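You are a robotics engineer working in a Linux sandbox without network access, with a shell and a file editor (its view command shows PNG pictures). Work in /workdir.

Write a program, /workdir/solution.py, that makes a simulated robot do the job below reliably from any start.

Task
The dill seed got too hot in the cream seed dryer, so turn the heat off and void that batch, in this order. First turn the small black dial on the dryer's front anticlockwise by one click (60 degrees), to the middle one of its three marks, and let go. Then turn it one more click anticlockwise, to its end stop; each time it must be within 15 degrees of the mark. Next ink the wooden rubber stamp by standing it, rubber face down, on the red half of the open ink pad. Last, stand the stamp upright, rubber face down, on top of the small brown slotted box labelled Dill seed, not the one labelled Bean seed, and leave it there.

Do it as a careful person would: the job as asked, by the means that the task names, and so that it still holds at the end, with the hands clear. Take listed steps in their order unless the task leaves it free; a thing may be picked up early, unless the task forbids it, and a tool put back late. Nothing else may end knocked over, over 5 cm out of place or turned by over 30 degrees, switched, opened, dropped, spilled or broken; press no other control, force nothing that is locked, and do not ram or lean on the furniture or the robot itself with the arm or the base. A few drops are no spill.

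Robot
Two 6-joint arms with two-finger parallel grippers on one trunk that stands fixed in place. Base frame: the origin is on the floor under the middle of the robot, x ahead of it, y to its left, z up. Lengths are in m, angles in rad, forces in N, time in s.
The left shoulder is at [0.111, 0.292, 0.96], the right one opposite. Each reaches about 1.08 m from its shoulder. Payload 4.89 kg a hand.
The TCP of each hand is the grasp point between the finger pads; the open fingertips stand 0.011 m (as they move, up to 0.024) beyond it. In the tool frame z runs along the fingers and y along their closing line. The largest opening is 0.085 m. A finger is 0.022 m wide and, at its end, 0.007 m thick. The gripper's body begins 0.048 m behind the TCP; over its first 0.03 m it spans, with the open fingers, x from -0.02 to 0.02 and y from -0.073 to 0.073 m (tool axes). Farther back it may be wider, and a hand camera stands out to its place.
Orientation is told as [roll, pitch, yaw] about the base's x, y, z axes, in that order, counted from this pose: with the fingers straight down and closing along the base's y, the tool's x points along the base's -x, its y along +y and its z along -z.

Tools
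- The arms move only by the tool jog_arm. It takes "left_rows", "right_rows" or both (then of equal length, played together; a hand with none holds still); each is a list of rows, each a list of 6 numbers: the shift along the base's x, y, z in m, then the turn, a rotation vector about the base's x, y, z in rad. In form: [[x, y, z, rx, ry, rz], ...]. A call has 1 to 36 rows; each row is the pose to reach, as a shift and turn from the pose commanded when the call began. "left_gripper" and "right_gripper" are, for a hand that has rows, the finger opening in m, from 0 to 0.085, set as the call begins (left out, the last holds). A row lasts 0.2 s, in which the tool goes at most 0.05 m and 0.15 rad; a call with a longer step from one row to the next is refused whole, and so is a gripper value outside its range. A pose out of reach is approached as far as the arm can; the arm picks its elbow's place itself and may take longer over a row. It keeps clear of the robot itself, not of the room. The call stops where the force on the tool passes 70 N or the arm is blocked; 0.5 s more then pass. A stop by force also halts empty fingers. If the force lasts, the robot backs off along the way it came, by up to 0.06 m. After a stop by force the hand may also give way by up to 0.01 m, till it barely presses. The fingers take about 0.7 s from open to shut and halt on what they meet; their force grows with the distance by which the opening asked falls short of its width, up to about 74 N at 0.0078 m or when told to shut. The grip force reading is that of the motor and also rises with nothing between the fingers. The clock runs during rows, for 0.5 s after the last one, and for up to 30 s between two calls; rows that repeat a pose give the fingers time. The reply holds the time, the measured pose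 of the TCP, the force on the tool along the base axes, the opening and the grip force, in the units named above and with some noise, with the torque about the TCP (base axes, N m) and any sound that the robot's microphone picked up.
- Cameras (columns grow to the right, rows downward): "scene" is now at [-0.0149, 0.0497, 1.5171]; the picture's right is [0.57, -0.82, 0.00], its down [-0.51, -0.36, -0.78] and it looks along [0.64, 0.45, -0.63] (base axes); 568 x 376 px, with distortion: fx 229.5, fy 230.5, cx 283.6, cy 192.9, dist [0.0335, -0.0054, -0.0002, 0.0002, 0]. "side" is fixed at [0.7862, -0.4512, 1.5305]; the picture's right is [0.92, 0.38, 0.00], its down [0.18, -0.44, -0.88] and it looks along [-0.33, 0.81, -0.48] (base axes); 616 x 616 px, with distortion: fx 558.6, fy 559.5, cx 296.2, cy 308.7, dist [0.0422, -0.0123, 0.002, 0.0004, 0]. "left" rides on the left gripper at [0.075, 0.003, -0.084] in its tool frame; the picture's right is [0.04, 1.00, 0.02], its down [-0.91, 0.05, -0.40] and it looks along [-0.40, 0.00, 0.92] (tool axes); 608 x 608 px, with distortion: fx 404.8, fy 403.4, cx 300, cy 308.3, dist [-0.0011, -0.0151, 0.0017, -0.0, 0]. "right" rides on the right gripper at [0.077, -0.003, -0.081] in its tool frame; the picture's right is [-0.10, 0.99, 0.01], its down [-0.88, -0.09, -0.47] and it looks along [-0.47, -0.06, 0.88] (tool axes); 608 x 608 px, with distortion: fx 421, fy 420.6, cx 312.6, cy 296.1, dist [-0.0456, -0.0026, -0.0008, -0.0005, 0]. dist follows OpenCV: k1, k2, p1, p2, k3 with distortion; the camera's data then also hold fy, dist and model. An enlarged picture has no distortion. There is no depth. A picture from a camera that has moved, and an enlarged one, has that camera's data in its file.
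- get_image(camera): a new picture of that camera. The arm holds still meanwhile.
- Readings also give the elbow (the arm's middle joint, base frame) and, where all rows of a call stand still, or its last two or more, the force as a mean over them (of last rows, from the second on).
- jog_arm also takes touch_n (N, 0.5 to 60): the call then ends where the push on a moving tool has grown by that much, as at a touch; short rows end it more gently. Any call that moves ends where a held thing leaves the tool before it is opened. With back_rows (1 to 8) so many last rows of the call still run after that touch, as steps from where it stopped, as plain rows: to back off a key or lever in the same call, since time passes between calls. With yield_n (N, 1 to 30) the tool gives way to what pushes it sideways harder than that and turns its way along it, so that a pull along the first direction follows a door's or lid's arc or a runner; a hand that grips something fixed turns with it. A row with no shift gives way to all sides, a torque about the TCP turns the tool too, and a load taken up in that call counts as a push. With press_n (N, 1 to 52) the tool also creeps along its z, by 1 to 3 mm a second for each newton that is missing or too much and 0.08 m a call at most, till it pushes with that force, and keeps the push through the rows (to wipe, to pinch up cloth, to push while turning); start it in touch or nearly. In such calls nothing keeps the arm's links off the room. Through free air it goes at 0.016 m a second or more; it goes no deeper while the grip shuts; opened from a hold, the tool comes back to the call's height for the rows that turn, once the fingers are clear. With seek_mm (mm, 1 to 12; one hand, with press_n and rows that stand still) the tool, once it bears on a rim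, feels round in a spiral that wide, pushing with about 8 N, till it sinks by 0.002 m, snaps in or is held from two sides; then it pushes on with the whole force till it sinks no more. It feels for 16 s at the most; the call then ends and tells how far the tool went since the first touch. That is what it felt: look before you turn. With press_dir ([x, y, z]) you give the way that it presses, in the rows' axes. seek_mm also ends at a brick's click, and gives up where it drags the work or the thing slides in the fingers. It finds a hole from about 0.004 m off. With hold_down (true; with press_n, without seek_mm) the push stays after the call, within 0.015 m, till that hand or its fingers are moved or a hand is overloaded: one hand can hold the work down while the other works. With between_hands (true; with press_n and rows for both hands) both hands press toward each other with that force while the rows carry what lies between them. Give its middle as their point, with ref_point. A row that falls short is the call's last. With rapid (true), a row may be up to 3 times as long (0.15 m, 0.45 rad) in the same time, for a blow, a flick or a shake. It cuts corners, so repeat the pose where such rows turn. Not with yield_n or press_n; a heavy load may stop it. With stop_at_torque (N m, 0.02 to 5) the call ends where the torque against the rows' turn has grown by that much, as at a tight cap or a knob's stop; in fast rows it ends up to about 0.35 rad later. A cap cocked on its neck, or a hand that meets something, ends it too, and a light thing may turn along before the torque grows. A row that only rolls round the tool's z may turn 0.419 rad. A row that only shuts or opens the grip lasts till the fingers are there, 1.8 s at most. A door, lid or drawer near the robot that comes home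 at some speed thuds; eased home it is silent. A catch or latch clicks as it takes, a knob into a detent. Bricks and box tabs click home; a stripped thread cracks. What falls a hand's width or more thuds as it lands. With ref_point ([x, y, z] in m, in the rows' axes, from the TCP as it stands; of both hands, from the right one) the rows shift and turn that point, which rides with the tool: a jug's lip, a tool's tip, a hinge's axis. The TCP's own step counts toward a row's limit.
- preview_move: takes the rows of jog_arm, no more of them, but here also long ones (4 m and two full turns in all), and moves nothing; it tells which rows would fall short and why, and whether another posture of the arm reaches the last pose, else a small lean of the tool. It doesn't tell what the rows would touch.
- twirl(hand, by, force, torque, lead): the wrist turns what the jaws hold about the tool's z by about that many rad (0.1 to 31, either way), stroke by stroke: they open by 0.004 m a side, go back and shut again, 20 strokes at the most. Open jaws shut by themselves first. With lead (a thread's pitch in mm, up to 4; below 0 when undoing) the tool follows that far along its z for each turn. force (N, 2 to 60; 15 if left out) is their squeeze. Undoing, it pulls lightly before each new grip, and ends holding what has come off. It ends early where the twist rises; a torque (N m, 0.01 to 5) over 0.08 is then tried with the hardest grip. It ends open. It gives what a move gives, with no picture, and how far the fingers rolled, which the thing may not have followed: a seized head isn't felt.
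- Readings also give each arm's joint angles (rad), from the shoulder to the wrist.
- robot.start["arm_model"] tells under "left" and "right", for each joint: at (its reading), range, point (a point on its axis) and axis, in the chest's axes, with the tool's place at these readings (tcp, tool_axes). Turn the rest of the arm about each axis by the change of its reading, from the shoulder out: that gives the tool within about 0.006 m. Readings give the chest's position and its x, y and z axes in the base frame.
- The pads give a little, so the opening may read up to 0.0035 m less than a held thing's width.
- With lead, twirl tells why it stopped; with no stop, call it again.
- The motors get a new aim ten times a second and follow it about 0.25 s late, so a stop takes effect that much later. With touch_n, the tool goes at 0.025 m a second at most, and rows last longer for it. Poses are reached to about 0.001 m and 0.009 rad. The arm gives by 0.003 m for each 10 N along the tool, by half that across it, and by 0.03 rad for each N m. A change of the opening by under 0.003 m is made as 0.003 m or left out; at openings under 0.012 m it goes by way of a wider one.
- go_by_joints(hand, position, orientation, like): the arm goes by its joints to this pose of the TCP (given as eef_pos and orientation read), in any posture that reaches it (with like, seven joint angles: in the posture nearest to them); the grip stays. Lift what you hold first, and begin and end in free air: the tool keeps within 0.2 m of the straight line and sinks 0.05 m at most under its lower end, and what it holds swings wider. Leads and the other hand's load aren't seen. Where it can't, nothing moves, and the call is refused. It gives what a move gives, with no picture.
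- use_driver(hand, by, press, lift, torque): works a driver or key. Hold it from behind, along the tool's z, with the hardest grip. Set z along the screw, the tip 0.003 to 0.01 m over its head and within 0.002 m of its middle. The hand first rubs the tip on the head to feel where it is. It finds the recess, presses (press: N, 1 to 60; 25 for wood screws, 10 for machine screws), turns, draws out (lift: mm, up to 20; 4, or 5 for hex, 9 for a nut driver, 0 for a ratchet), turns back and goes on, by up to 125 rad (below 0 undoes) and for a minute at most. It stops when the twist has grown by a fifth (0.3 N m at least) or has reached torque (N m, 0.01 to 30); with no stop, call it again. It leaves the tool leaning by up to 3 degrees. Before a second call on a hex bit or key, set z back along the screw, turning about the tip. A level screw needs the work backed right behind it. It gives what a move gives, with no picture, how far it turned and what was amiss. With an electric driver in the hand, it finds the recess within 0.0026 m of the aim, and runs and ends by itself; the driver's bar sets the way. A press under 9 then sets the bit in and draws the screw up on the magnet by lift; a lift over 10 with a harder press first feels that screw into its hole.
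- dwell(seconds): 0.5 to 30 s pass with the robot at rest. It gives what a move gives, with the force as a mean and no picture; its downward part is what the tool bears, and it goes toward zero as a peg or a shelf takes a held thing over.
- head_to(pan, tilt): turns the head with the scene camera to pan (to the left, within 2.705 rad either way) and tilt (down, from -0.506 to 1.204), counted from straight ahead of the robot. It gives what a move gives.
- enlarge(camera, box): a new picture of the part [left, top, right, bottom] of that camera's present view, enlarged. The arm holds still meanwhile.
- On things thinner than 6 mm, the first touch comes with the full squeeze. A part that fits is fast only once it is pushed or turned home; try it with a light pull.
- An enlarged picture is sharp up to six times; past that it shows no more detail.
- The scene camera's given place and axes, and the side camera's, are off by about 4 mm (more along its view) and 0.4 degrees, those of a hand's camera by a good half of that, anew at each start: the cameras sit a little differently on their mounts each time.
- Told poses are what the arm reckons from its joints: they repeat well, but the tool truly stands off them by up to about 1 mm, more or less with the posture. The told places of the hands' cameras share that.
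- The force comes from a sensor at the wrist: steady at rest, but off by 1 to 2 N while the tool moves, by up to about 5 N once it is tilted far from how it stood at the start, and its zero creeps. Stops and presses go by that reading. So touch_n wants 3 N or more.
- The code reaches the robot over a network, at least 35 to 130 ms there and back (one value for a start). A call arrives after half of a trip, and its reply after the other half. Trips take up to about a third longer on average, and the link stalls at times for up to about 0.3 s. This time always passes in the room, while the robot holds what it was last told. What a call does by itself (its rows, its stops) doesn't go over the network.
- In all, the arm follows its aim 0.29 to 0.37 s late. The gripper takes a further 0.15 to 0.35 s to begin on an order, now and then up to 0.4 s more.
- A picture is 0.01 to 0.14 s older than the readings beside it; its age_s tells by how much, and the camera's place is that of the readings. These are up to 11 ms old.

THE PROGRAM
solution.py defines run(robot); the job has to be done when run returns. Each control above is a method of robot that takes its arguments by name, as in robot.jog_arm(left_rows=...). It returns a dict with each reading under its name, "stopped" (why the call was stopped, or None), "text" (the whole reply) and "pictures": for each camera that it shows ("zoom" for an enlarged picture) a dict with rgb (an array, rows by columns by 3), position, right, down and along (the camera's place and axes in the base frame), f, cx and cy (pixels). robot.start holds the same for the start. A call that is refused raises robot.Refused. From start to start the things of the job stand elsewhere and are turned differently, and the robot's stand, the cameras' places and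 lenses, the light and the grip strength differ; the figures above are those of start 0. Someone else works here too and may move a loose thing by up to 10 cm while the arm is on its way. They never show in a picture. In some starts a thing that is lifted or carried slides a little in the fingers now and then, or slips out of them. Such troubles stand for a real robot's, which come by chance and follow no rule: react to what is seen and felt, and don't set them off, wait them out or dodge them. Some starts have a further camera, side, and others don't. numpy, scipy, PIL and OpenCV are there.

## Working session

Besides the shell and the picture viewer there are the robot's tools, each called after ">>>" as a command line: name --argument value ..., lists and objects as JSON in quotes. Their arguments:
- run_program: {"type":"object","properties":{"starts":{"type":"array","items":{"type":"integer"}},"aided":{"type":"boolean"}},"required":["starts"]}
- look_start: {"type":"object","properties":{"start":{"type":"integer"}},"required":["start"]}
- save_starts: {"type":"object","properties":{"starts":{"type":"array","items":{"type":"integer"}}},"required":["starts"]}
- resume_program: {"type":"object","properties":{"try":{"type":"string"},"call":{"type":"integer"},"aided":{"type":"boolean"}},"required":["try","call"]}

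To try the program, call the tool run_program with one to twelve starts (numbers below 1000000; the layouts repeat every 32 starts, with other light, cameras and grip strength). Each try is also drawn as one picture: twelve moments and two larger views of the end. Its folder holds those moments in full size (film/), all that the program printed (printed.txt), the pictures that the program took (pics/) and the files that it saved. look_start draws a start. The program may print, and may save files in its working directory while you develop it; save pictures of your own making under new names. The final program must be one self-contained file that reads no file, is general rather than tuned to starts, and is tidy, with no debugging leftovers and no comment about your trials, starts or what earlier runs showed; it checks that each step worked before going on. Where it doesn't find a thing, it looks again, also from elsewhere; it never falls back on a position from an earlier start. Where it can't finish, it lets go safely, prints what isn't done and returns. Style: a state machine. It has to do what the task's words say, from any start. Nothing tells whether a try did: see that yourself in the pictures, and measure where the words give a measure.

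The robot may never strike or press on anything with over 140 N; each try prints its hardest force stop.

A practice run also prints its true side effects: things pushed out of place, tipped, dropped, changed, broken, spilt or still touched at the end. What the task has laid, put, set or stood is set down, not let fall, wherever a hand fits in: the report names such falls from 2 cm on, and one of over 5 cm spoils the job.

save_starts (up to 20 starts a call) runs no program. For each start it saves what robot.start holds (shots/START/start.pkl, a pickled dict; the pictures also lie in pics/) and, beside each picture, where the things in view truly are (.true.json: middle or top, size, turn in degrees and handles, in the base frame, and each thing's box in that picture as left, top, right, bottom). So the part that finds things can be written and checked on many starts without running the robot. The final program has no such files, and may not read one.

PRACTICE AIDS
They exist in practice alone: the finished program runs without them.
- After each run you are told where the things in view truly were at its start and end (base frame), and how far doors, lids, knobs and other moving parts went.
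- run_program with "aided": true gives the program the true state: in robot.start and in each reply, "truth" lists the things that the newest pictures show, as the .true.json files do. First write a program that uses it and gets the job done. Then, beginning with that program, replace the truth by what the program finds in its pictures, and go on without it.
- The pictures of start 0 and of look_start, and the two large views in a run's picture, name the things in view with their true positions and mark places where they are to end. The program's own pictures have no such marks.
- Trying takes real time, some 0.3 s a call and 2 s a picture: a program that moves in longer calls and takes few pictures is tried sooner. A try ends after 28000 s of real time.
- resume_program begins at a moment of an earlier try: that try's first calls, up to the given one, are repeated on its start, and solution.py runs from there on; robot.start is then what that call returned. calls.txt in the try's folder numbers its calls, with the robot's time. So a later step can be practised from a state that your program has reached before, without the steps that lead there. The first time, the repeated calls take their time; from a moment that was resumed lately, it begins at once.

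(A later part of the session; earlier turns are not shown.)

```bash
cd /workdir; cat build.sh; wc -l parts/*; cat parts/6_job.py
```

```text
#!/bin/bash
# usage: build.sh [extra dev files]
cd /workdir
cat parts/[1-9]_*.py "$@" > solution.py
python3 -c "import ast;ast.parse(open('solution.py').read())" && wc -l solution.py
  128 parts/1_geometry.py
  343 parts/2_vision.py
  216 parts/3_stamp.py
  256 parts/4_arm.py
   93 parts/5_plan.py
  452 parts/6_job.py
 1488 total
# ------------------------------------------------------------------ the job

class Step(enum.Enum):
    """What the task asks for, in its order."""
    FIRST_CLICK = "turn the dial to its middle mark"
    SECOND_CLICK = "turn the dial to its end stop"
    INK = "ink the stamp on the pad"
    VOID = "stand the stamp on the Dill seed box"


class State(enum.Enum):
    """Each state is the method of Job with its name, which gives the next state."""
    FIND_DRYER = enum.auto()
    MEASURE_DIAL = enum.auto()
    CHECK_DIAL = enum.auto()
    TURN_DIAL = enum.auto()
    SURVEY_BENCH = enum.auto()
    SPOT_BYSTANDERS = enum.auto()
    READ_LABELS = enum.auto()
    CHECK_STAMP = enum.auto()
    PICK_STAMP = enum.auto()
    CARRY_STAMP = enum.auto()
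    CHECK_LOAD = enum.auto()
    FIND_TARGET = enum.auto()
    STAND_STAMP = enum.auto()
    RECOVER = enum.auto()
    WITHDRAW = enum.auto()
    END = enum.auto()


class Job:
    MARKS = {Step.FIRST_CLICK: 0.0, Step.SECOND_CLICK: -60 * DEG}
    MOST_SETBACKS, MOST_STATES = 14, 160

    def __init__(self, robot):
        self.robot = robot
        self.arms = [Arm(robot, "left"), Arm(robot, "right")]  # the first is at work
        self.todo = list(Step)
        self.dryer = self.dial_angle = self.slant = None
        self.tops = {}  # where the stamp is to stand, by step
        self.other_boxes, self.bystanders = [], []
        self.stamp = self.taken_at = None
        self.held = None  # the stamp's pose in the tool's frame, while it is in the hand

    def run(self):
        state, setbacks = State.FIND_DRYER, 0
        for count in itertools.count():
            try:
                following = getattr(self, state.name.lower())()
            except (Setback, self.robot.Refused) as setback:
                print(f"Setback in {state.name}: {setback}")
                setbacks += 1
                following = State.END if state is State.WITHDRAW else State.RECOVER
            if following is State.END:
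                break
            worn_out = setbacks > self.MOST_SETBACKS or count > self.MOST_STATES
            state = State.WITHDRAW if worn_out else following
        undone = "; ".join(step.value for step in self.todo)
        print(f"Not done: {undone}." if undone else "The job is done.")

    # -------------------------------------------------------------- states: the dial

    def find_dryer(self):
        for view in self.room_views():
            dryer, score = find_panel(view)
            if score > 0.6:
                self.dryer = dryer
                return State.MEASURE_DIAL
        print("The dryer is nowhere to be seen.")
        return State.WITHDRAW

    def measure_dial(self):
        self.go_to_dial()
        views = [self.arm.look()]
        dryer, score = fit_panel(views[0], self.dryer)
        if score < 0.5:
            dryer, score = find_panel(views[0])
        if score < 0.5:
            raise Setback("the hand's camera doesn't see the dryer's panel")
        self.dryer = dryer
        for pose in self.dial_looks()[1:]:
            self.arm.move(pose)
            views.append(self.arm.look())
        self.dryer, _ = fit_dial(views, self.dryer, None, 0.002)
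        angle = self.pointer_in(views[-1])
        self.dryer, score = fit_dial(views, self.dryer, angle, 0.0007)
        if score < 0.55:
            raise Setback("the pictures don't agree on where the dial is")
        return State.CHECK_DIAL

    def check_dial(self):
        self.dial_angle = self.pointer_in(self.arm.look())
        if abs(self.dial_angle - self.MARKS[self.todo[0]]) < 10 * DEG:
            self.tick_off()
        if self.todo[0] in self.MARKS:
            return State.TURN_DIAL
        self.park(self.arm)
        return State.SURVEY_BENCH

    def turn_dial(self):
        start, mark = self.dial_angle, self.MARKS[self.todo[0]]
        self.arm.move(self.at_dial(start, 0.03), opening=0.025)
        if self.arm.feel_toward(self.at_dial(start), 0.004):
            raise Setback("the fingers met something on the way round the dial")
        self.arm.set_opening(0.003)
        if not 0.004 < self.arm.opening < 0.011:
            raise Setback("the fingers didn't close on the dial's bar")
        angles = np.linspace(start, mark, int(abs(mark - start) / (4 * DEG)) + 2)
        stopped = self.arm.follow([self.at_dial(angle) for angle in angles], touch_n=25)
        self.arm.set_opening(0.03)
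        self.arm.move(self.arm.tool.backed(0.04), stride=0.015, opening=WIDE_OPEN)
        if stopped:
            raise Setback("the dial pushed back")
        return State.CHECK_DIAL

    # -------------------------------------------------------------- states: the stamp

    def survey_bench(self):
        self.tops, self.other_boxes, self.bystanders, self.stamp = {}, [], [], None
        beside_dryer = self.bench.place([0, -0.58, 0])
        self.work_with(min(self.arms, key=lambda arm: length(arm.rest.at - beside_dryer)))
        pads, boxes, half = [], [], np.array([0.17, 0.42])
        for middle, views in self.bench_views():
            if self.stamp is None:
                stamp, score = find_stamp(views, middle, half)
                self.stamp = settled(stamp, self.bench) if score > STAMP_SEEN else None
            if self.stamp:
                for view in views:
                    hide_stamp(view, self.stamp)
            pads = pads or find_tops(PAD, views, middle.shifted(PAD_HEIGHT * Z), half)
            boxes = apart(boxes + find_tops(BOX, views, middle.shifted(BOX_HEIGHT * Z), half), 0.065)
            if self.stamp and pads and len(boxes) > 1:
                break
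        if not (self.stamp and pads and boxes):
            raise Setback("the stamp, the ink pad and the boxes are not all to be seen")
        self.tops[Step.INK], self.other_boxes = pads[0][0], [box for box, _ in boxes[:2]]
        return State.SPOT_BYSTANDERS

    def spot_bystanders(self):
        """Sweep high along the work to see what else stands there, before the hand goes low."""
        pad = self.tops[Step.INK]
        ys = self.bench.local([thing.at for thing in (pad, self.stamp, *self.other_boxes)])[:, 1]
        views = self.sweep(-0.04, np.arange(ys.min() - 0.13, ys.max() + 0.1, 0.08), 0)
        if len(views) < 4:
            raise Setback("the hands can't get a good look along the bench")
        for view in views:
            hide_stamp(view, self.stamp)
            hide_block(view, pad, PAD_WITH_LID_HALF, PAD_HEIGHT)
            for box in self.other_boxes:
                hide_block(view, box, BOX_HALF, BOX_HEIGHT)
        self.bystanders = find_bystanders(views, self.room, (ys.min() - 0.22, ys.max() + 0.18))
        return State.READ_LABELS

    def read_labels(self):
        """Of two boxes, one label is enough, as the stamp may cover the other."""
        names = [self.label_of(box) for box in self.other_boxes]
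        for index, name in enumerate(names):
            others = names[:index] + names[index + 1:]
            if (name == "Dill" and "Dill" not in others) or (name is None and others == ["Bean"]):
                self.tops[Step.VOID] = self.other_boxes.pop(index)
                return State.CHECK_STAMP
        raise Setback(f"the boxes' labels read {names}")

    def check_stamp(self):
        middle = Pose(np.append(self.stamp.at[:2], self.bench.at[2]), self.bench.axes)
        views = list(itertools.islice(self.views_of(middle.at + 0.05 * Z, 0.15), 3))
        if len(views) < 2:
            raise Setback("the hand can't get a good look at the stamp")
        stamp, score = find_stamp(views, middle, np.array([0.14, 0.14]))
        if score < STAMP_SEEN:
            raise Setback("the stamp is not where it was last seen")
        moved, self.stamp = length(stamp.at - self.stamp.at), settled(stamp, self.bench)
        if moved > 0.06:
            return State.CHECK_STAMP
        if self.way_to_go < 0.06:
            if not self.spot_target(views):
                raise Setback("the top under the stamp is not where it was")
            if stands_on(self.stamp, self.target, PAD_HALF if self.inking else BOX_HALF):
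                self.tick_off()
        return State.PICK_STAMP if self.todo else State.WITHDRAW

    def pick_stamp(self):
        arm, grip = plan_pick(self.arms, self.stamp, self.target, self.room)
        self.work_with(arm)
        arm.move(*approach_path(grip), opening=AROUND_BALL)
        if not self.stamp_in_place():
            return State.CHECK_STAMP
        if arm.feel_toward(grip, 0.004):
            if length(arm.tool.at - grip.at) > 0.005:
                raise Setback("the fingers met something on the way round the ball")
            arm.move(arm.tool.shifted(0.003 * Z))
        if not self.stamp_in_place():
            self.let_go()
            return State.CHECK_STAMP
        arm.set_opening(ON_BALL)
        if abs(arm.opening - 2 * BALL_RADIUS) > 0.005:
            raise Setback("the fingers didn't close on the ball")
        self.held, self.taken_at = arm.tool.inverse() @ self.stamp, arm.tool
        return State.CARRY_STAMP

    def carry_stamp(self):
        """Go one leg of the way, so that a slide in the fingers is seen in good time."""
        path, _ = plan_carry(self.arm, self.held, self.target, self.room)
        self.carry([pose for pose in path if length((pose.at - path[0].at)[:2]) < 0.13])
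        return State.CHECK_LOAD

    def check_load(self):
        """A slide counts only if it shows against several backgrounds."""
        views = []
        for view in self.views_with_load([0], [0, -0.4, 0.4]):
            view.camera = self.arm.tool.inverse() @ view.camera
            views.append(view)
            slid = slide_in(views, self.held)
            if not slid:
                break
        if slid:
            print("The stamp has slid in the fingers.")
            self.held, self.stamp = slid, self.arm.tool @ slid
        return State.FIND_TARGET if self.way_to_go < 0.03 else State.CARRY_STAMP

    def find_target(self):
        """See that the top is under the stamp, or look round for it from higher and higher."""
        if length(lean_and_twist(self.arm.tool.axes)[:2]) > 35 * DEG:
            return State.STAND_STAMP  # the camera can't see below, so the touch has to tell
        for view in self.views_with_load([0, 0.08, 0.16], [0, -1.1, 1.1]):
            if self.spot_target([view]):
                return State.STAND_STAMP if self.way_to_go < 0.03 else State.CARRY_STAMP
        raise Setback("the top for the stamp is not to be seen")

    def stand_stamp(self):
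        path, end = plan_carry(self.arm, self.held, self.target, self.room)
        self.carry(path)
        touched = self.arm.feel_toward(end.shifted(-0.02 * Z), 0.0015)
        self.note_load()
        self.spot_target([self.arm.look()])
        if self.way_to_go > 0.015:
            return State.CARRY_STAMP
        if not touched or self.arm.tool.at[2] > end.at[2] + 0.014:
            raise Setback("the stamp didn't come to rest on the top")
        self.let_go()
        return State.CHECK_STAMP

    # -------------------------------------------------------------- states: backing out

    def recover(self):
        self.withdraw()
        if not self.todo:
            return State.END
        return State.FIND_DRYER if self.todo[0] in self.MARKS else State.SURVEY_BENCH

    def withdraw(self):
        """Set a held stamp down where it was taken from, let go and move clear."""
        if self.has_load():
            self.arm.carry(carry_path(self.arm.tool, self.taken_at, self.held, self.room))
        if self.has_load():
            self.arm.feel_toward(self.taken_at.shifted(-0.04 * Z), 0.002)
        if self.arm.opening < WIDE_OPEN - 0.01:
            self.let_go()
        self.park(self.arm)
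        return State.END

    # -------------------------------------------------------------- what is known

    @property
    def arm(self):
        return self.arms[0]

    @property
    def bench(self):
        return self.dryer and self.dryer.shifted(-DIAL_OVER_BENCH * Z)

    @property
    def room(self):
        return Room(self.bench, self.tops.get(Step.INK), [self.tops.get(Step.VOID), *self.other_boxes])

    @property
    def inking(self):
        return self.todo[0] is Step.INK

    @property
    def target(self):
        return self.tops[self.todo[0]]

    @property
    def way_to_go(self):
        return length((self.stamp.at - self.target.at)[:2])

    def tick_off(self):
        print(f"Done: {self.todo.pop(0).value}.")

    # -------------------------------------------------------------- moving

    def park(self, arm):
        if length(arm.tool.at - arm.rest.at) < 0.01:
            return
        if self.dryer is not None:
            rise = self.dryer.at[2] + 0.04 - arm.tool.at[2]
            if rise > 0:
                above = arm.tool.shifted(self.dryer.axes @ [-0.05, 0, rise])
                arm.follow(glide(arm.tool, [above], 0.04, 0.13))
        arm.move(arm.rest, opening=WIDE_OPEN)

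    def work_with(self, arm):
        self.arms.sort(key=lambda other: other is not arm)
        self.park(self.arms[1])

    def go_to(self, goals):
        """Bring an arm that reaches all these poses to the first; gives whether there is one."""
        for arm in self.arms:
            way = arm.way_to(goals, self.room)
            if way:
                self.work_with(arm)
                arm.move(*way, opening=WIDE_OPEN)
                return True
        return False

    def let_go(self):
        self.held = None
        self.arm.set_opening(AROUND_BALL)
        self.arm.move(self.arm.tool.backed(APPROACH), stride=0.012)

    def has_load(self):
        return self.held is not None and self.arm.opening > ON_BALL + 0.002

    def note_load(self):
        if not self.has_load():
            raise Setback("the stamp has slipped out of the fingers")
        self.stamp = self.arm.tool @ self.held

    def carry(self, goals):
        stopped = self.arm.carry(goals)
        self.note_load()
        if stopped:
            raise Setback(f"the stamp didn't get there ({stopped})")

    def at_dial(self, angle, back=0.0, slant=None):
        """The tool's pose with a corner of each pad on the dial's bar, or backed off from there."""
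        axes = self.dryer.axes @ turn(angle * X) @ tool_axes([0, (slant or self.slant) - np.pi / 2, 0])
        return Pose(self.dryer.place([-0.0105, 0, 0]) - axes @ [-0.011, 0, 0.024 + back], axes)

    def go_to_dial(self):
        for slant in (45, 35, 25):
            self.slant = slant * DEG
            if self.go_to(self.dial_looks() + [self.at_dial(a * DEG) for a in range(60, -61, -20)]):
                return
        raise Setback("neither arm reaches the dial")

    # -------------------------------------------------------------- looking

    def room_views(self):
        """Pictures from the head; from the hands, as an elbow may be in its way; then all round."""
        def head_view():
            return View(self.robot.get_image(camera="scene")["pictures"]["scene"])

        yield head_view()
        ahead = self.robot.start["head pan, tilt"][0]
        for aside, arm in itertools.product((0.3, -0.5, 1.0), self.arms):
            here = arm.tool
            pose = Pose(here.at + 0.05 * Z, tool_axes([0, -50 * DEG, ahead + aside]))
            if arm.can_pass([pose], self.room):
                arm.move(pose)
                view = arm.look()
                arm.move(here)
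                yield view
        for aside in (0.8, -0.8, 0):
            self.robot.head_to(pan=ahead + aside, tilt=0.55)
            yield head_view()

    def dial_looks(self):
        close_by = [self.at_dial(angle * DEG, 0.045) for angle in (-20, 25, 60)]
        return [self.at_dial(0, 0.1, 50 * DEG), *close_by]

    def looking_at(self, place, distance, orientation):
        return Pose(place, self.bench.axes @ tool_axes(np.multiply(orientation, DEG))).backed(distance)

    def sweep(self, x, ys, yaw):
        """Pictures from high over these points of the bench."""
        poses = [self.looking_at(self.bench.place([x - 0.03, y, 0]), 0.29, (0, -14, yaw)) for y in ys]
        return [self.arm.look() for pose in poses if self.go_to([pose])]

    def bench_views(self):
        """Each (middle, pictures) of a stretch of the bench: beside the dryer, then farther out."""
        for x, y, yaw in ((-0.04, -0.52, 0), (-0.04, -0.25, 30), (-0.04, -0.75, -30), (0.08, -0.58, 0)):
            views = self.sweep(x, [y + 0.17, y, y - 0.17], yaw)
            if len(views) > 1:
                yield self.bench @ Pose.level([x, y, 0], 0), views

    def views_of(self, place, distance):
        """Pictures of a place from one side after another."""
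        for orientation in ((0, 0, 0), (-14, -12, -25), (14, -12, 25), (0, -25, 0), (-12, -30, 0),
                            (12, -30, 0), (0, -40, 0), (0, 20, 0)):
            way = self.arm.way_to([self.looking_at(place, distance, orientation)], self.room, spare=True)
            if way:
                self.arm.move(*way, opening=WIDE_OPEN)
                yield self.arm.look()

    def views_with_load(self, rises, twists):
        """Pictures from the hand that holds the stamp, raised and twisted by so much."""
        start = self.arm.tool
        for rise, twist in itertools.product(rises, twists):
            pose = Pose(start.at + rise * Z, turn(twist * Z) @ start.axes)
            if not rise and not twist:
                yield self.arm.look()
            elif self.arm.can_pass([pose], self.room, self.arm.opening):
                self.carry([pose])
                yield self.arm.look()

    def pointer_in(self, view):
        angle, score = read_dial(view, self.dryer)
        if score < 0.6 or abs(angle) > 80 * DEG:
            raise Setback("the dial's pointer can't be read")
        return angle

    def label_in(self, view, box):
        closer = self.arm.look_closer(view, box.place(LABEL_CORNERS))
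        if closer is None:
            return None
        hide_stamp(closer, self.stamp)
        return read_label(closer, box)

    def label_of(self, box):
        for view in self.views_of(box.at, 0.2):
            hide_stamp(view, self.stamp)
            top, score = fit_top(BOX, view, box)
            name = score > TOP_SEEN and self.label_in(view, top)
            if name:
                return name
        return None

    def spot_target(self, views):
        """Find the stamp's top again; gives whether it is seen. A box elsewhere has to read Dill."""
        for view in views:
            hide_stamp(view, self.stamp)
        pattern = PAD if self.inking else BOX
        unmoved, score = best_of(fit_top(pattern, view, self.target) for view in views)
        fits = [(unmoved, score + 0.1), *find_tops(pattern, views, self.target, np.array([0.13, 0.13]))]
        for top, score in apart(fits, 0.065):
            if score < TOP_SEEN or any(length(top.at - box.at) < 0.03 for box in self.other_boxes):
                continue
            in_place = length(top.at - self.target.at) < 0.04
            if self.inking or in_place or self.label_in(views[-1], top) == "Dill":
                self.tops[self.todo[0]] = top
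                return True
        return False

    def stamp_in_place(self):
        stamp, score = fit_stamp([StampView(self.arm.look(), self.stamp.at)], self.stamp, 0.003, 0.04)
        return score > STAMP_SEEN and length(stamp.at - self.stamp.at) < 0.008


def run(robot):
    Job(robot).run()
```

```bash
cd /workdir; cat parts/5_*.py; cat dev/ed.py; cat dev/t_plan.py
```

```text
# ------------------------------------------------------------------ planning the stamp's way

AROUND_BALL, ON_BALL = 0.052, 0.020  # openings
APPROACH = 0.05
CARRY_HEIGHT = BOX_HEIGHT + 0.016
BENCH_FRONT = -0.16


def strain(axes, bench):
    """How far a tool's attitude is from upright, with its camera toward the robot."""
    *lean, twist = lean_and_twist(axes)
    return (length(lean) / (25 * DEG)) ** 2 + (wrap(twist - bench.yaw) / (80 * DEG)) ** 2


def grips(stamp):
    """Each (tool pose, cost) that takes the ball with the closing line square to the handle."""
    heading = bearing(stamp.axes[:, 2]) if stamp.tilt > 0.01 else stamp.yaw
    handle = turn(heading * Z) @ turn(stamp.tilt * Y)
    for lean, spin in itertools.product(range(-90, 91, 15), range(0, 360, 15)):
        tool = Pose(stamp.at, handle @ tool_axes([0, lean * DEG, spin * DEG]))
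        yield from ((tool.backed(0.009), 0), (tool.backed(0.014), 1.5))


def last_poses(held, top, bench):
    """Each (tool pose, cost) that stands the held stamp in the middle of a top, at best lengthwise.

    The hand may lean far out over the bench's edge, but not along the bench, where things stand.
    """
    for about, askew in itertools.product((0, 180), (0, -12, 12, -35, 35, -60, 60, 90)):
        tool = Pose.level(top.at - FOOT, top.yaw + (about + askew) * DEG) @ held.inverse()
        if abs(tool.axes[:, 2] @ bench.axes[:, 1]) < 0.65:
            yield tool, strain(tool.axes, bench) + min((askew / 15) ** 2, 4)


def carry_path(start, end, held, room):
    """Tool poses that bring the stamp over its stand, clear of the boxes however it hangs.

    The path bows round what stands in its way, if it can without leaving the bench.
    """
    height = room.bench.at[2] + CARRY_HEIGHT + BALL_OVER_FOOT
    straight = [tool.shifted((height - tool.place(held.at)[2]) * Z)
                for tool in [start] + glide(start, [end], 0.03, 0.25)]
    bow = np.outer(np.sin(np.linspace(0, np.pi, len(straight))), room.bench.axes[:, 0])
    load = np.column_stack([held.place(RUBBER_CORNERS), np.full(4, 0.005)])
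    balls = np.vstack([hand_balls(AROUND_BALL), load])

    def merit(path):
        overhang = max(BENCH_FRONT - room.bench.local([tool.at for tool in path])[:, 0].min(), 0)
        return round(min(room.leeway(path, balls), 1.3) - 4 * overhang, 1)

    return max(([tool.shifted(depth * aside) for tool, aside in zip(straight, bow)]
                for depth in (0, -0.03, 0.03, -0.06, 0.06, -0.1, 0.1, -0.14, 0.14)), key=merit)


def approach_path(grip):
    return [grip.backed(APPROACH).shifted(0.05 * Z), grip.backed(APPROACH)]


def plan_pick(arms, stamp, top, room):
    """The easiest (arm, tool pose) to take the stamp with and stand it on a top.

    The first arm is preferred.
    """
    options = []
    for grip, grip_cost in grips(stamp):
        if grip.axes[2, 2] < -0.45 and room.fits_hand([grip], AROUND_BALL):
            for end, end_cost in last_poses(grip.inverse() @ stamp, top, room.bench):
                cost = grip_cost + strain(grip.axes, room.bench) + end_cost
                options += [(cost + 2 * rank, arm, grip, end) for rank, arm in enumerate(arms)]
    options.sort(key=lambda option: option[0])
    reachable = {}
    for spare, (_, arm, grip, end) in itertools.product((True, False), options):
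        way, key = [*approach_path(grip), grip], (spare, arm, grip)
        if key not in reachable:
            reachable[key] = arm.can_pass(way, room, AROUND_BALL, spare)
        if reachable[key] and room.fits_hand([end], AROUND_BALL, spare):
            way += [*carry_path(grip, end, grip.inverse() @ stamp, room), end, end.backed(APPROACH)]
            if arm.can_pass(way, room, AROUND_BALL, spare):
                return arm, grip
    raise Setback("there is no free way to take the stamp and stand it")


def plan_carry(arm, held, top, room):
    """The easiest (path, last tool pose) that stands the held stamp on a top."""
    ends = sorted(last_poses(held, top, room.bench),
                  key=lambda end: end[1] + length(turn_between(arm.tool.axes, end[0].axes)) / 2)
    for end, _ in ends:
        path = carry_path(arm.tool, end, held, room)
        if arm.can_pass([*path, end, end.backed(APPROACH)], room, arm.opening):
            return path, end
    raise Setback("there is no free way to stand the stamp as it is held")


G,V,S,A,P,J=['/workdir/parts/'+n for n in('1_geometry.py','2_vision.py','3_stamp.py','4_arm.py','5_plan.py','6_job.py')]
def sub(p,a,b):
    s=open(p).read(); assert s.count(a)==1,(p,a,s.count(a)); open(p,'w').write(s.replace(a,b))
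def span(p,a,b,new):
    s=open(p).read(); i=s.index(a); j=s.index(b,i) if b else len(s); open(p,'w').write(s[:i]+new+s[j:]); return s[i:j]
from t_common import *
def orientation_of(axes): return Rotation.from_matrix(axes @ DOWN).as_euler('xyz')
class Fake:
    class Refused(Exception): pass
    def __init__(s,st):
        s.start=st; s.r=dict(st); s.k={h:Linkage(st,h) for h in('left','right')}
    def jog_arm(s,**k):
        h='left' if 'left_rows' in k else 'right'; r=s.r=dict(s.r); L=s.k[h]
        t=Pose(np.array(r[h+'_eef_pos']),tool_axes(r[h+'_orientation'])); q=np.array(r[h+'_joint angles']); prev=np.zeros(6)
        for row in k[h+'_rows']:
            row=np.array(row); assert length(row[:3]-prev[:3])<=0.05 and length(turn_between(turn(prev[3:]),turn(row[3:])))<=0.15; prev=row
            p=Pose(t.at+row[:3],turn(row[3:])@t.axes); a=L.solve(q[L.used],p,False)
            if a is None: print('   !unreachable',h,p.at*1000,q); break
            q[L.used]=a; r[h+'_eef_pos']=p.at; r[h+'_orientation']=orientation_of(p.axes)
        r[h+'_joint angles']=q
        if h+'_gripper' in k: r[h+'_opening']=k[h+'_gripper']
        return r
def things(s):
    out=[]
    for c in['side','scene','left','right']: out+=json.load(open(f'/workdir/shots/{s}/pics/000_{c}.true.json'))['things']
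    return out
def setup(s,verbose=True):
    st=pickle.load(open(f'/workdir/shots/{s}/start.pkl','rb')); tr=things(s)
    j=Job(Fake(st)); j.dryer=true_dryer(tr)
    j.go_to_dial(); looks=j.dial_looks(); msg=[s,round(j.dryer.yaw/DEG),j.arm.side,round(j.slant/DEG)]
    j.arm.move(*looks); j.arm.move(*[j.at_dial(a*DEG) for a in range(60,-61,-10)],j.at_dial(-60*DEG,0.04)); j.park(j.arm)
    for a in j.arms: a.look=lambda a=a: a.side[0]
    j.work_with(min(j.arms, key=lambda arm: length(arm.rest.at - j.bench.place([0, -0.58, 0]))))
    msg+=[''.join(v) for m,v in itertools.islice(j.bench_views(),4 if verbose else 1)]
    if verbose: j.park(j.arm); j.work_with(min(j.arms, key=lambda arm: length(arm.rest.at - j.bench.place([0, -0.58, 0])))); next(j.bench_views())
    p=T(tr,'pad')[0]; j.tops[Step.INK]=Pose.level(p['top'],p['yaw']*DEG)
    b=[b for b in T(tr,'drying box') if abs(j.bench.local(b['centre'])[1]+0.325)>0.01][0]; j.tops[Step.VOID]=Pose.level(np.array(b['centre'])+0.015*Z,b['yaw']*DEG)
    j.other_boxes=[j.bench@Pose.level([-0.086,-0.325,0.03],-90*DEG)]
    p=T(tr,'stamp')[0]; j.stamp=Pose.level(np.array(p['handles'][0])+0.0015*Z,p['yaw']*DEG)
    if verbose: print(*msg,nviews(j,j.other_boxes[0].at,0.2),nviews(j,j.tops[Step.VOID].at,0.2),end=' | ')
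    return j
def nviews(j,p,d): return len(list(itertools.islice(j.views_of(p,d),3)))
def transfer(j):
    j.arm.look=lambda: 0
    for a in j.arms: a.look=lambda: 0
    n=nviews(j,j.stamp.at*[1,1,0]+(j.bench.at[2]+0.05)*Z,0.15); t=time.time()
    plan=plan_pick(j.arms,j.stamp,j.target,j.room)
    if plan is None: return f'{n} NONE {time.time()-t:.1f}s'
    arm,grip=plan; j.work_with(arm); arm.move(*approach_path(grip),grip,opening=0.031)
    held=grip.inverse()@j.stamp; path,end=plan_carry(arm,held,j.target,j.room)
    arm.move(*path,end,end.backed(APPROACH)); j.stamp=end@held
    o=lambda p:np.round(lean_and_twist(j.bench.axes.T@p.axes)/DEG).astype(int).tolist()
    return f'{n} {arm.side[0]} {o(grip)}>{o(end)} bow{np.ptp([j.bench.local(q.at)[0] for q in path]-np.linspace(*[j.bench.local(q.at)[0] for q in(path[0],path[-1])],len(path)))*1000:.0f} {time.time()-t:.1f}s'
if __name__=='__main__':
  for s in map(int,sys.argv[1:]) if sys.argv[1:] else range(32):
    try:
        j=setup(s); j.todo=j.todo[2:]
        for _ in range(2): print(transfer(j),end=' | '); j.todo.pop(0)
        print(nviews(j,j.stamp.at*[1,1,0]+(j.bench.at[2]+0.05)*Z,0.15)); j.park(j.arm)
    except Setback as e: print('SETBACK',e)
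```

```bash
cd /workdir; cat parts/4_*.py; cat parts/1_*.py
```

```text
# ------------------------------------------------------------------ the arms

DOWN = np.diag([-1.0, 1.0, -1.0])
WIDE_OPEN = 0.085
LINK_RADIUS = 0.075
HAND_BALLS = np.array([[0, 0, -0.09, 0.05], [0, 0, -0.13, 0.053], [0, 0, -0.18, 0.06],
                       [0, 0, -0.24, LINK_RADIUS], [0.08, 0, -0.1, 0.036],
                       [-0.045, 0, -0.105, 0.034]])  # x, y, z and radius, with a margin

# The ends of a finger pad's edges, counted from the tip of its inside.
FINGER_EDGES = np.array([[[11, 1.3, -5], [11, 1.3, -35]], [[11, 7.5, -5], [11, 7.5, -35]],
                         [[-11, 0, -5], [-11, 0, -35]], [[-6, 0, 0], [6, 0, 0]],
                         [[11, 2.3, -37.5], [11, 6.5, -37.5]]]) * MM


class Setback(Exception):
    """A step didn't work out; the text tells what was seen or felt."""


def tool_axes(orientation):
    return Rotation.from_euler("xyz", orientation).as_matrix() @ DOWN


def lean_and_twist(axes):
    """A tool's attitude as a lean about the base's x and y, after a twist about the upright."""
    lean = unit(np.cross(axes[:, 2], Z)) * np.arccos(np.clip(-axes[2, 2], -1, 1))
    return lean + bearing(turn(-lean) @ -axes[:, 0]) * Z


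def glide(start, goals, stride, swing):
    """Evenly spaced tool poses through the goals. The twist never wraps, so nor does the wrist."""
    poses = []
    for here, there in zip([start, *goals], goals):
        first, last = lean_and_twist(here.axes), lean_and_twist(there.axes)
        angle = length((last - first)[:2]) + abs((last - first)[2])
        count = int(max(length(there.at - here.at) / stride, angle / swing)) + 1
        for part in np.arange(1, count + 1) / count:
            *lean, twist = first + part * (last - first)
            axes = turn([*lean, 0]) @ turn(twist * Z) @ DOWN
            poses.append(Pose(here.at + part * (there.at - here.at), axes))
    return poses


def fingertip_reach(opening):
    """How far the fingertips stand beyond the TCP."""
    return np.interp(opening, [0, 0.03, 0.05, 0.07, 0.085], [0.0245, 0.023, 0.0205, 0.016, 0.011])


def hide_fingers(view, tool, opening):
    tip, gap = fingertip_reach(opening), opening / 2
    for side in (-1, 1):
        pad = corners([-0.014, 0.014], [gap - 0.002, gap + 0.016], [tip + 0.002, tip - 0.04])
        link = np.vstack([corners([-0.021, 0.021], [gap - 0.001, gap + 0.034], tip - 0.04),
                          corners([-0.021, 0.021], [0.008, 0.07], -0.075)])
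        view.hide(tool.place(pad * [1, side, 1]))
        view.hide(tool.place(link * [1, side, 1]))
    view.hide(tool.place(corners([-0.02, 0.02], [-0.04, 0.04], [-0.046, -0.08])))


def camera_offset(view, tool, opening):
    """How far a hand's camera sits from its told place, in tool axes; gives (offset, score).

    It is told by where the edges of the finger pads appear in the picture.
    """
    ends = FINGER_EDGES + [0, opening / 2, fingertip_reach(opening)]
    starts, ends = np.swapaxes(np.vstack([ends, ends * [1, -1, 1]]), 0, 1)
    points = np.linspace(starts, ends, 12).reshape(-1, 3)
    steps = np.tile(MM * unit(ends - starts), (12, 1))
    sharp = edge_field(view.rgb, 1.2)

    def score(offsets, field=sharp):
        pixels = view.project(tool.place(points - offsets[:, None]))
        ahead = view.project(tool.place(points + steps - offsets[:, None]))
        return agreement(sample(field, pixels), ahead - pixels).mean(1)

    trials = corners(*[np.arange(-10.5, 11, 0.75) * MM] * 3)
    return climb(score, trials[score(trials, blur(sharp, 1.2)).argmax()], [0.0004] * 3, rounds=8)


def hand_balls(opening):
    """Balls that cover the hand, in its frame: rows of x, y, z and radius."""
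    tip, gap = fingertip_reach(opening), opening / 2
    finger = np.array([[0.011, gap, tip, 0.004], [0.011, gap + 0.007, tip, 0.004],
                       [0.008, gap + 0.008, tip - 0.02, 0.011], [0.008, gap + 0.016, tip - 0.045, 0.02],
                       [0.008, 0.055, -0.06, 0.024]])
    return np.vstack([HAND_BALLS] + [finger * [x, y, 1, 1] for x in (-1, 1) for y in (-1, 1)])


class Room:
    """What the arms keep clear of, as blocks that are given by two opposite corners."""

    # These count from the bench's top under the dial, in the dryer's axes.
    FIXTURES = {"bench": ((-0.2, -1.6, -0.2), (0.5, 0.5, 0)),
                "dryer": ((0, -0.27, 0), (0.3, 0.06, 0.287)),
                "dryer's handle": ((-0.04, -0.25, 0.06), (0, -0.22, 0.17)),
                "low machines": ((0.075, -0.8, 0), (0.4, -0.27, 0.07)),
                "tall machines": ((0.04, -1.6, 0), (0.4, -0.82, 0.25)),
                "shelf": ((0.17, -1.6, 0.45), (0.5, 0.5, 1.2)),
                "wall": ((0.35, -1.6, 0), (0.5, 0.5, 1.2))}

    def __init__(self, bench, pad, boxes, bystanders):
        self.bench = bench
        self.blocks = [(bench, *block) for block in [*self.FIXTURES.values(), *bystanders] if bench]
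        self.blocks += [(box, (*-BOX_HALF, -BOX_HEIGHT), (*BOX_HALF, 0)) for box in boxes if box]
        if pad:
            self.blocks.append((pad, (*-PAD_HALF, -PAD_HEIGHT), (*PAD_HALF, 0)))

    def gaps(self, points):
        """The distance of each point from the nearest block."""
        gaps = np.full(points.shape[:-1], np.inf)
        for frame, low, high in self.blocks:
            local = frame.local(points)
            gaps = np.minimum(gaps, length(local - np.clip(local, low, high)))
        return gaps

    def leeway(self, poses, balls):
        """The least gap, in their own radii, that some balls keep from the blocks at these poses."""
        return (self.gaps(np.array([pose.place(balls[:, :3]) for pose in poses])) / balls[:, 3]).min()

    def fits_hand(self, tools, opening, spare=False):
        return self.leeway(tools, hand_balls(opening)) > (1.1 if spare else 0.9)


class Linkage:
    """An arm's joints, from the model that the robot gives of itself."""

    def __init__(self, readings, side):
        model = readings["arm_model"][side]
        chest = Pose(np.array(readings["chest position"]), np.array(readings["chest axes"]).T)
        self.used = length(np.array(model["axis"])) > 0
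        self.zero, self.limits, points, axes = (np.array(model[key])[self.used]
                                                for key in ("at", "range", "point", "axis"))
        self.points, self.axes = chest.place(points), unit(axes @ chest.axes.T)
        self.tool = chest @ Pose(np.array(model["tcp"]), np.array(model["tool_axes"]).T)

    def forward(self, angles):
        """The tool's pose, and a point on each joint's axis and that axis."""
        link, points, axes = Pose(np.zeros(3), np.eye(3)), [], []
        spins = turn(self.axes * (angles - self.zero)[:, None])
        for point, axis, spin in zip(self.points, self.axes, spins):
            points.append(link.place(point))
            axes.append(link.axes @ axis)
            link = link @ Pose(point - spin @ point, spin)
        return link @ self.tool, np.array(points), np.array(axes)

    def solve(self, angles, goal, spare):
        """The nearest angles for a pose; None if it is out of reach or near a limit or a dead point."""
        margin, agility = (0.35, 0.06) if spare else (0.08, 0.03)
        for _ in range(15):
            tool, points, axes = self.forward(angles)
            miss = np.concatenate([goal.at - tool.at, 0.3 * turn_between(tool.axes, goal.axes)])
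            jacobian = np.hstack([np.cross(axes, tool.at - points), 0.3 * axes]).T
            if length(miss) < MM:
                free = np.minimum(angles - self.limits[:, 0], self.limits[:, 1] - angles).min() > margin
                return angles if free and np.linalg.svd(jacobian)[1][-1] > agility else None
            change = np.linalg.lstsq(jacobian, miss, rcond=1e-3)[0]
            angles = angles + change * min(1, 0.4 / abs(change).max())
        return None


class Arm:
    """One arm with its hand and camera."""

    ROWS = 34

    def __init__(self, robot, side):
        self.robot, self.side, self.readings = robot, side, robot.start
        self.linkage = Linkage(robot.start, side)
        self.rest = Pose(np.array([0.38, 0.55 if side == "left" else -0.55, 1.3]), DOWN)
        self.camera_fit = np.zeros(3), 0.55  # the best (offset, score) so far

    def reading(self, name):
        return np.array(self.readings[f"{self.side}_{name}"], float)

    @property
    def tool(self):
        return Pose(self.reading("eef_pos"), tool_axes(self.reading("orientation")))

    @property
    def opening(self):
        return float(self.reading("opening"))

    def can_pass(self, goals, room, opening=WIDE_OPEN, spare=False):
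        """Whether the arm gets through these poses clear of the room, if asked with some to spare."""
        poses = glide(self.tool, goals, 0.04, 0.3)
        if not room.fits_hand(poses, opening, spare):
            return False
        angles = self.reading("joint angles")[self.linkage.used]
        for pose in poses:
            angles = self.linkage.solve(angles, pose, spare)
            if angles is None:
                return False
            joints = self.linkage.forward(angles)[1][2:5]
            if room.gaps(np.linspace(joints[:-1], joints[1:], 6)).min() < LINK_RADIUS:
                return False
        return True

    def way_to(self, goals, room, spare=False):
        """A free way to the first of some poses, from where the others can be reached; or None."""
        above = [pose.shifted(0.1 * Z) for pose in (self.tool, goals[0])]
        for detour in ([], above, [self.rest]):
            if self.can_pass(detour + goals, room, spare=spare):
                return detour + goals[:1]
        return None

    def follow(self, poses, opening=None, **options):
        """Play the poses as rows and let the arm settle; gives why it was stopped, or None."""
        if opening is not None:
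            options[f"{self.side}_gripper"] = opening
        for first in range(0, len(poses), self.ROWS):
            tool = self.tool
            rows = [np.concatenate([pose.at - tool.at, turn_between(tool.axes, pose.axes)]).tolist()
                    for pose in poses[first:first + self.ROWS]]
            self.readings = self.robot.jog_arm(**{f"{self.side}_rows": rows + rows[-1:] * 2}, **options)
            if self.readings["stopped"]:
                return self.readings["stopped"]
        return None

    def move(self, *goals, stride=0.04, swing=0.13, **options):
        """Move through free air; any stop or shortfall is a setback."""
        stopped = self.follow(glide(self.tool, goals, stride, swing), **options)
        if stopped or length(self.tool.at - goals[-1].at) > 0.006:
            raise Setback(f"the {self.side} arm didn't get there ({stopped or 'it fell short'})")

    def carry(self, goals):
        """Move gently with a load; gives why it was stopped, or None."""
        return self.follow(glide(self.tool, goals, 0.01, 0.08))

    def feel_toward(self, goal, stride, **options):
        """Move slowly till the hand touches something or arrives; gives whether it touched."""
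        return bool(self.follow(glide(self.tool, [goal], stride, 0.05), touch_n=4, **options))

    def set_opening(self, opening):
        self.follow([self.tool], opening)

    def look(self):
        view = View(self.robot.get_image(camera=self.side)["pictures"][self.side])
        if self.opening > WIDE_OPEN - 0.002 and self.camera_fit[1] < 0.7:
            self.camera_fit = best_of([self.camera_fit, camera_offset(view, self.tool, self.opening)])
        return self.corrected(view)

    def look_closer(self, view, points):
        """An enlarged picture of some points in the present view, or None if it lacks them."""
        pixels = view.project(points)
        box = np.array([pixels.min(0) - 12, pixels.max(0) + 12], int)
        if (box < 0).any() or (box >= view.size).any():
            return None
        reply = self.robot.enlarge(camera=self.side, box=box.ravel().tolist())
        return self.corrected(View(reply["pictures"]["zoom"]))

    def corrected(self, view):
        view.camera = view.camera.shifted(self.tool.axes @ self.camera_fit[0])
        hide_fingers(view, self.tool, self.opening)
        return view


"""Turn the seed dryer's heat off, ink the stamp and stand it on the Dill seed box.

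The job is a state machine (class Job). Things are found by fitting their shapes
to the pictures, and every step is checked in new pictures before the next begins.
Lengths are in m and angles in rad.
"""
import copy
import enum
import itertools
from dataclasses import dataclass

import cv2
import numpy as np
from scipy.spatial.transform import Rotation

MM = 0.001
DEG = np.pi / 180
X, Y, Z = np.eye(3)


# ------------------------------------------------------------------ geometry

def turn(vector):
    """The rotation matrix (or matrices) of a rotation vector."""
    return Rotation.from_rotvec(vector).as_matrix()


def turn_between(start, end):
    """The rotation vector, in base axes, that takes one set of axes to another."""
    return Rotation.from_matrix(end @ start.T).as_rotvec()


def length(vectors):
    return np.linalg.norm(vectors, axis=-1)


def dot(first, second):
    return np.einsum("...i,...i->...", first, second)


def unit(vectors):
    return vectors / (length(vectors)[..., None] + 1e-12)


def wrap(angle, period=2 * np.pi):
    return (angle + period / 2) % period - period / 2


def bearing(vector):
    return np.arctan2(vector[1], vector[0])


def lattice(xs, ys, zs):
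    """All points with these coordinates, as an array [x, y, z, 3]."""
    return np.stack(np.meshgrid(xs, ys, zs, indexing="ij"), -1)


def corners(xs, ys, zs):
    return lattice(xs, ys, zs).reshape(-1, 3)


@dataclass(eq=False)
class Pose:
    """A place, with its axes as columns. It may also hold a batch of them."""
    at: np.ndarray
    axes: np.ndarray

    @staticmethod
    def level(at, yaw):
        return Pose(np.asarray(at, float), turn(np.multiply.outer(yaw, Z)))

    @property
    def yaw(self):
        return bearing(self.axes[:, 0])

    @property
    def tilt(self):
        return np.arccos(np.clip(self.axes[2, 2], -1, 1))

    def place(self, points):
        """Where points given in this frame lie."""
        turned = np.asarray(points) @ np.swapaxes(self.axes, -1, -2)
        return turned + (self.at if self.at.ndim == 1 else self.at[:, None])

    def local(self, points):
        return (np.asarray(points) - self.at) @ self.axes

    def shifted(self, shift):
        return Pose(self.at + shift, self.axes)

    def backed(self, distance):
        return self.shifted(-distance * self.axes[:, 2])

    def inverse(self):
        return Pose(-self.at @ self.axes, self.axes.T)

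    def __matmul__(self, other):
        return Pose(self.place(other.at), self.axes @ other.axes)


def climb(score, start, spread, rounds=16, count=100):
    """Maximise a score that takes a batch of parameter rows; gives (row, score)."""
    random = np.random.default_rng(0)
    mean = best = np.asarray(start, float)
    shape = np.diag(np.square(spread))
    weights = np.log(count // 5 + 0.5) - np.log(np.arange(1, count // 5 + 1))
    weights /= weights.sum()
    for _ in range(rounds):
        trials = random.multivariate_normal(mean, shape, count)
        trials[:2] = best, mean
        scores = score(trials)
        order = np.argsort(-scores)[:len(weights)]
        best, steps = trials[order[0]], trials[order] - mean
        shape = 0.3 * shape + 0.7 * (steps.T * weights) @ steps
        mean = mean + weights @ steps
    return best, scores.max()


def peaks(values, count, radius):
    """The indices of the highest values that lie apart in the first two axes."""
    values, found = values.copy(), []
    for _ in range(count):
        index = np.unravel_index(values.argmax(), values.shape)
        found.append(index)
        values[tuple(slice(max(i - radius, 0), i + radius + 1) for i in index[:2])] = -np.inf
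    return found
```

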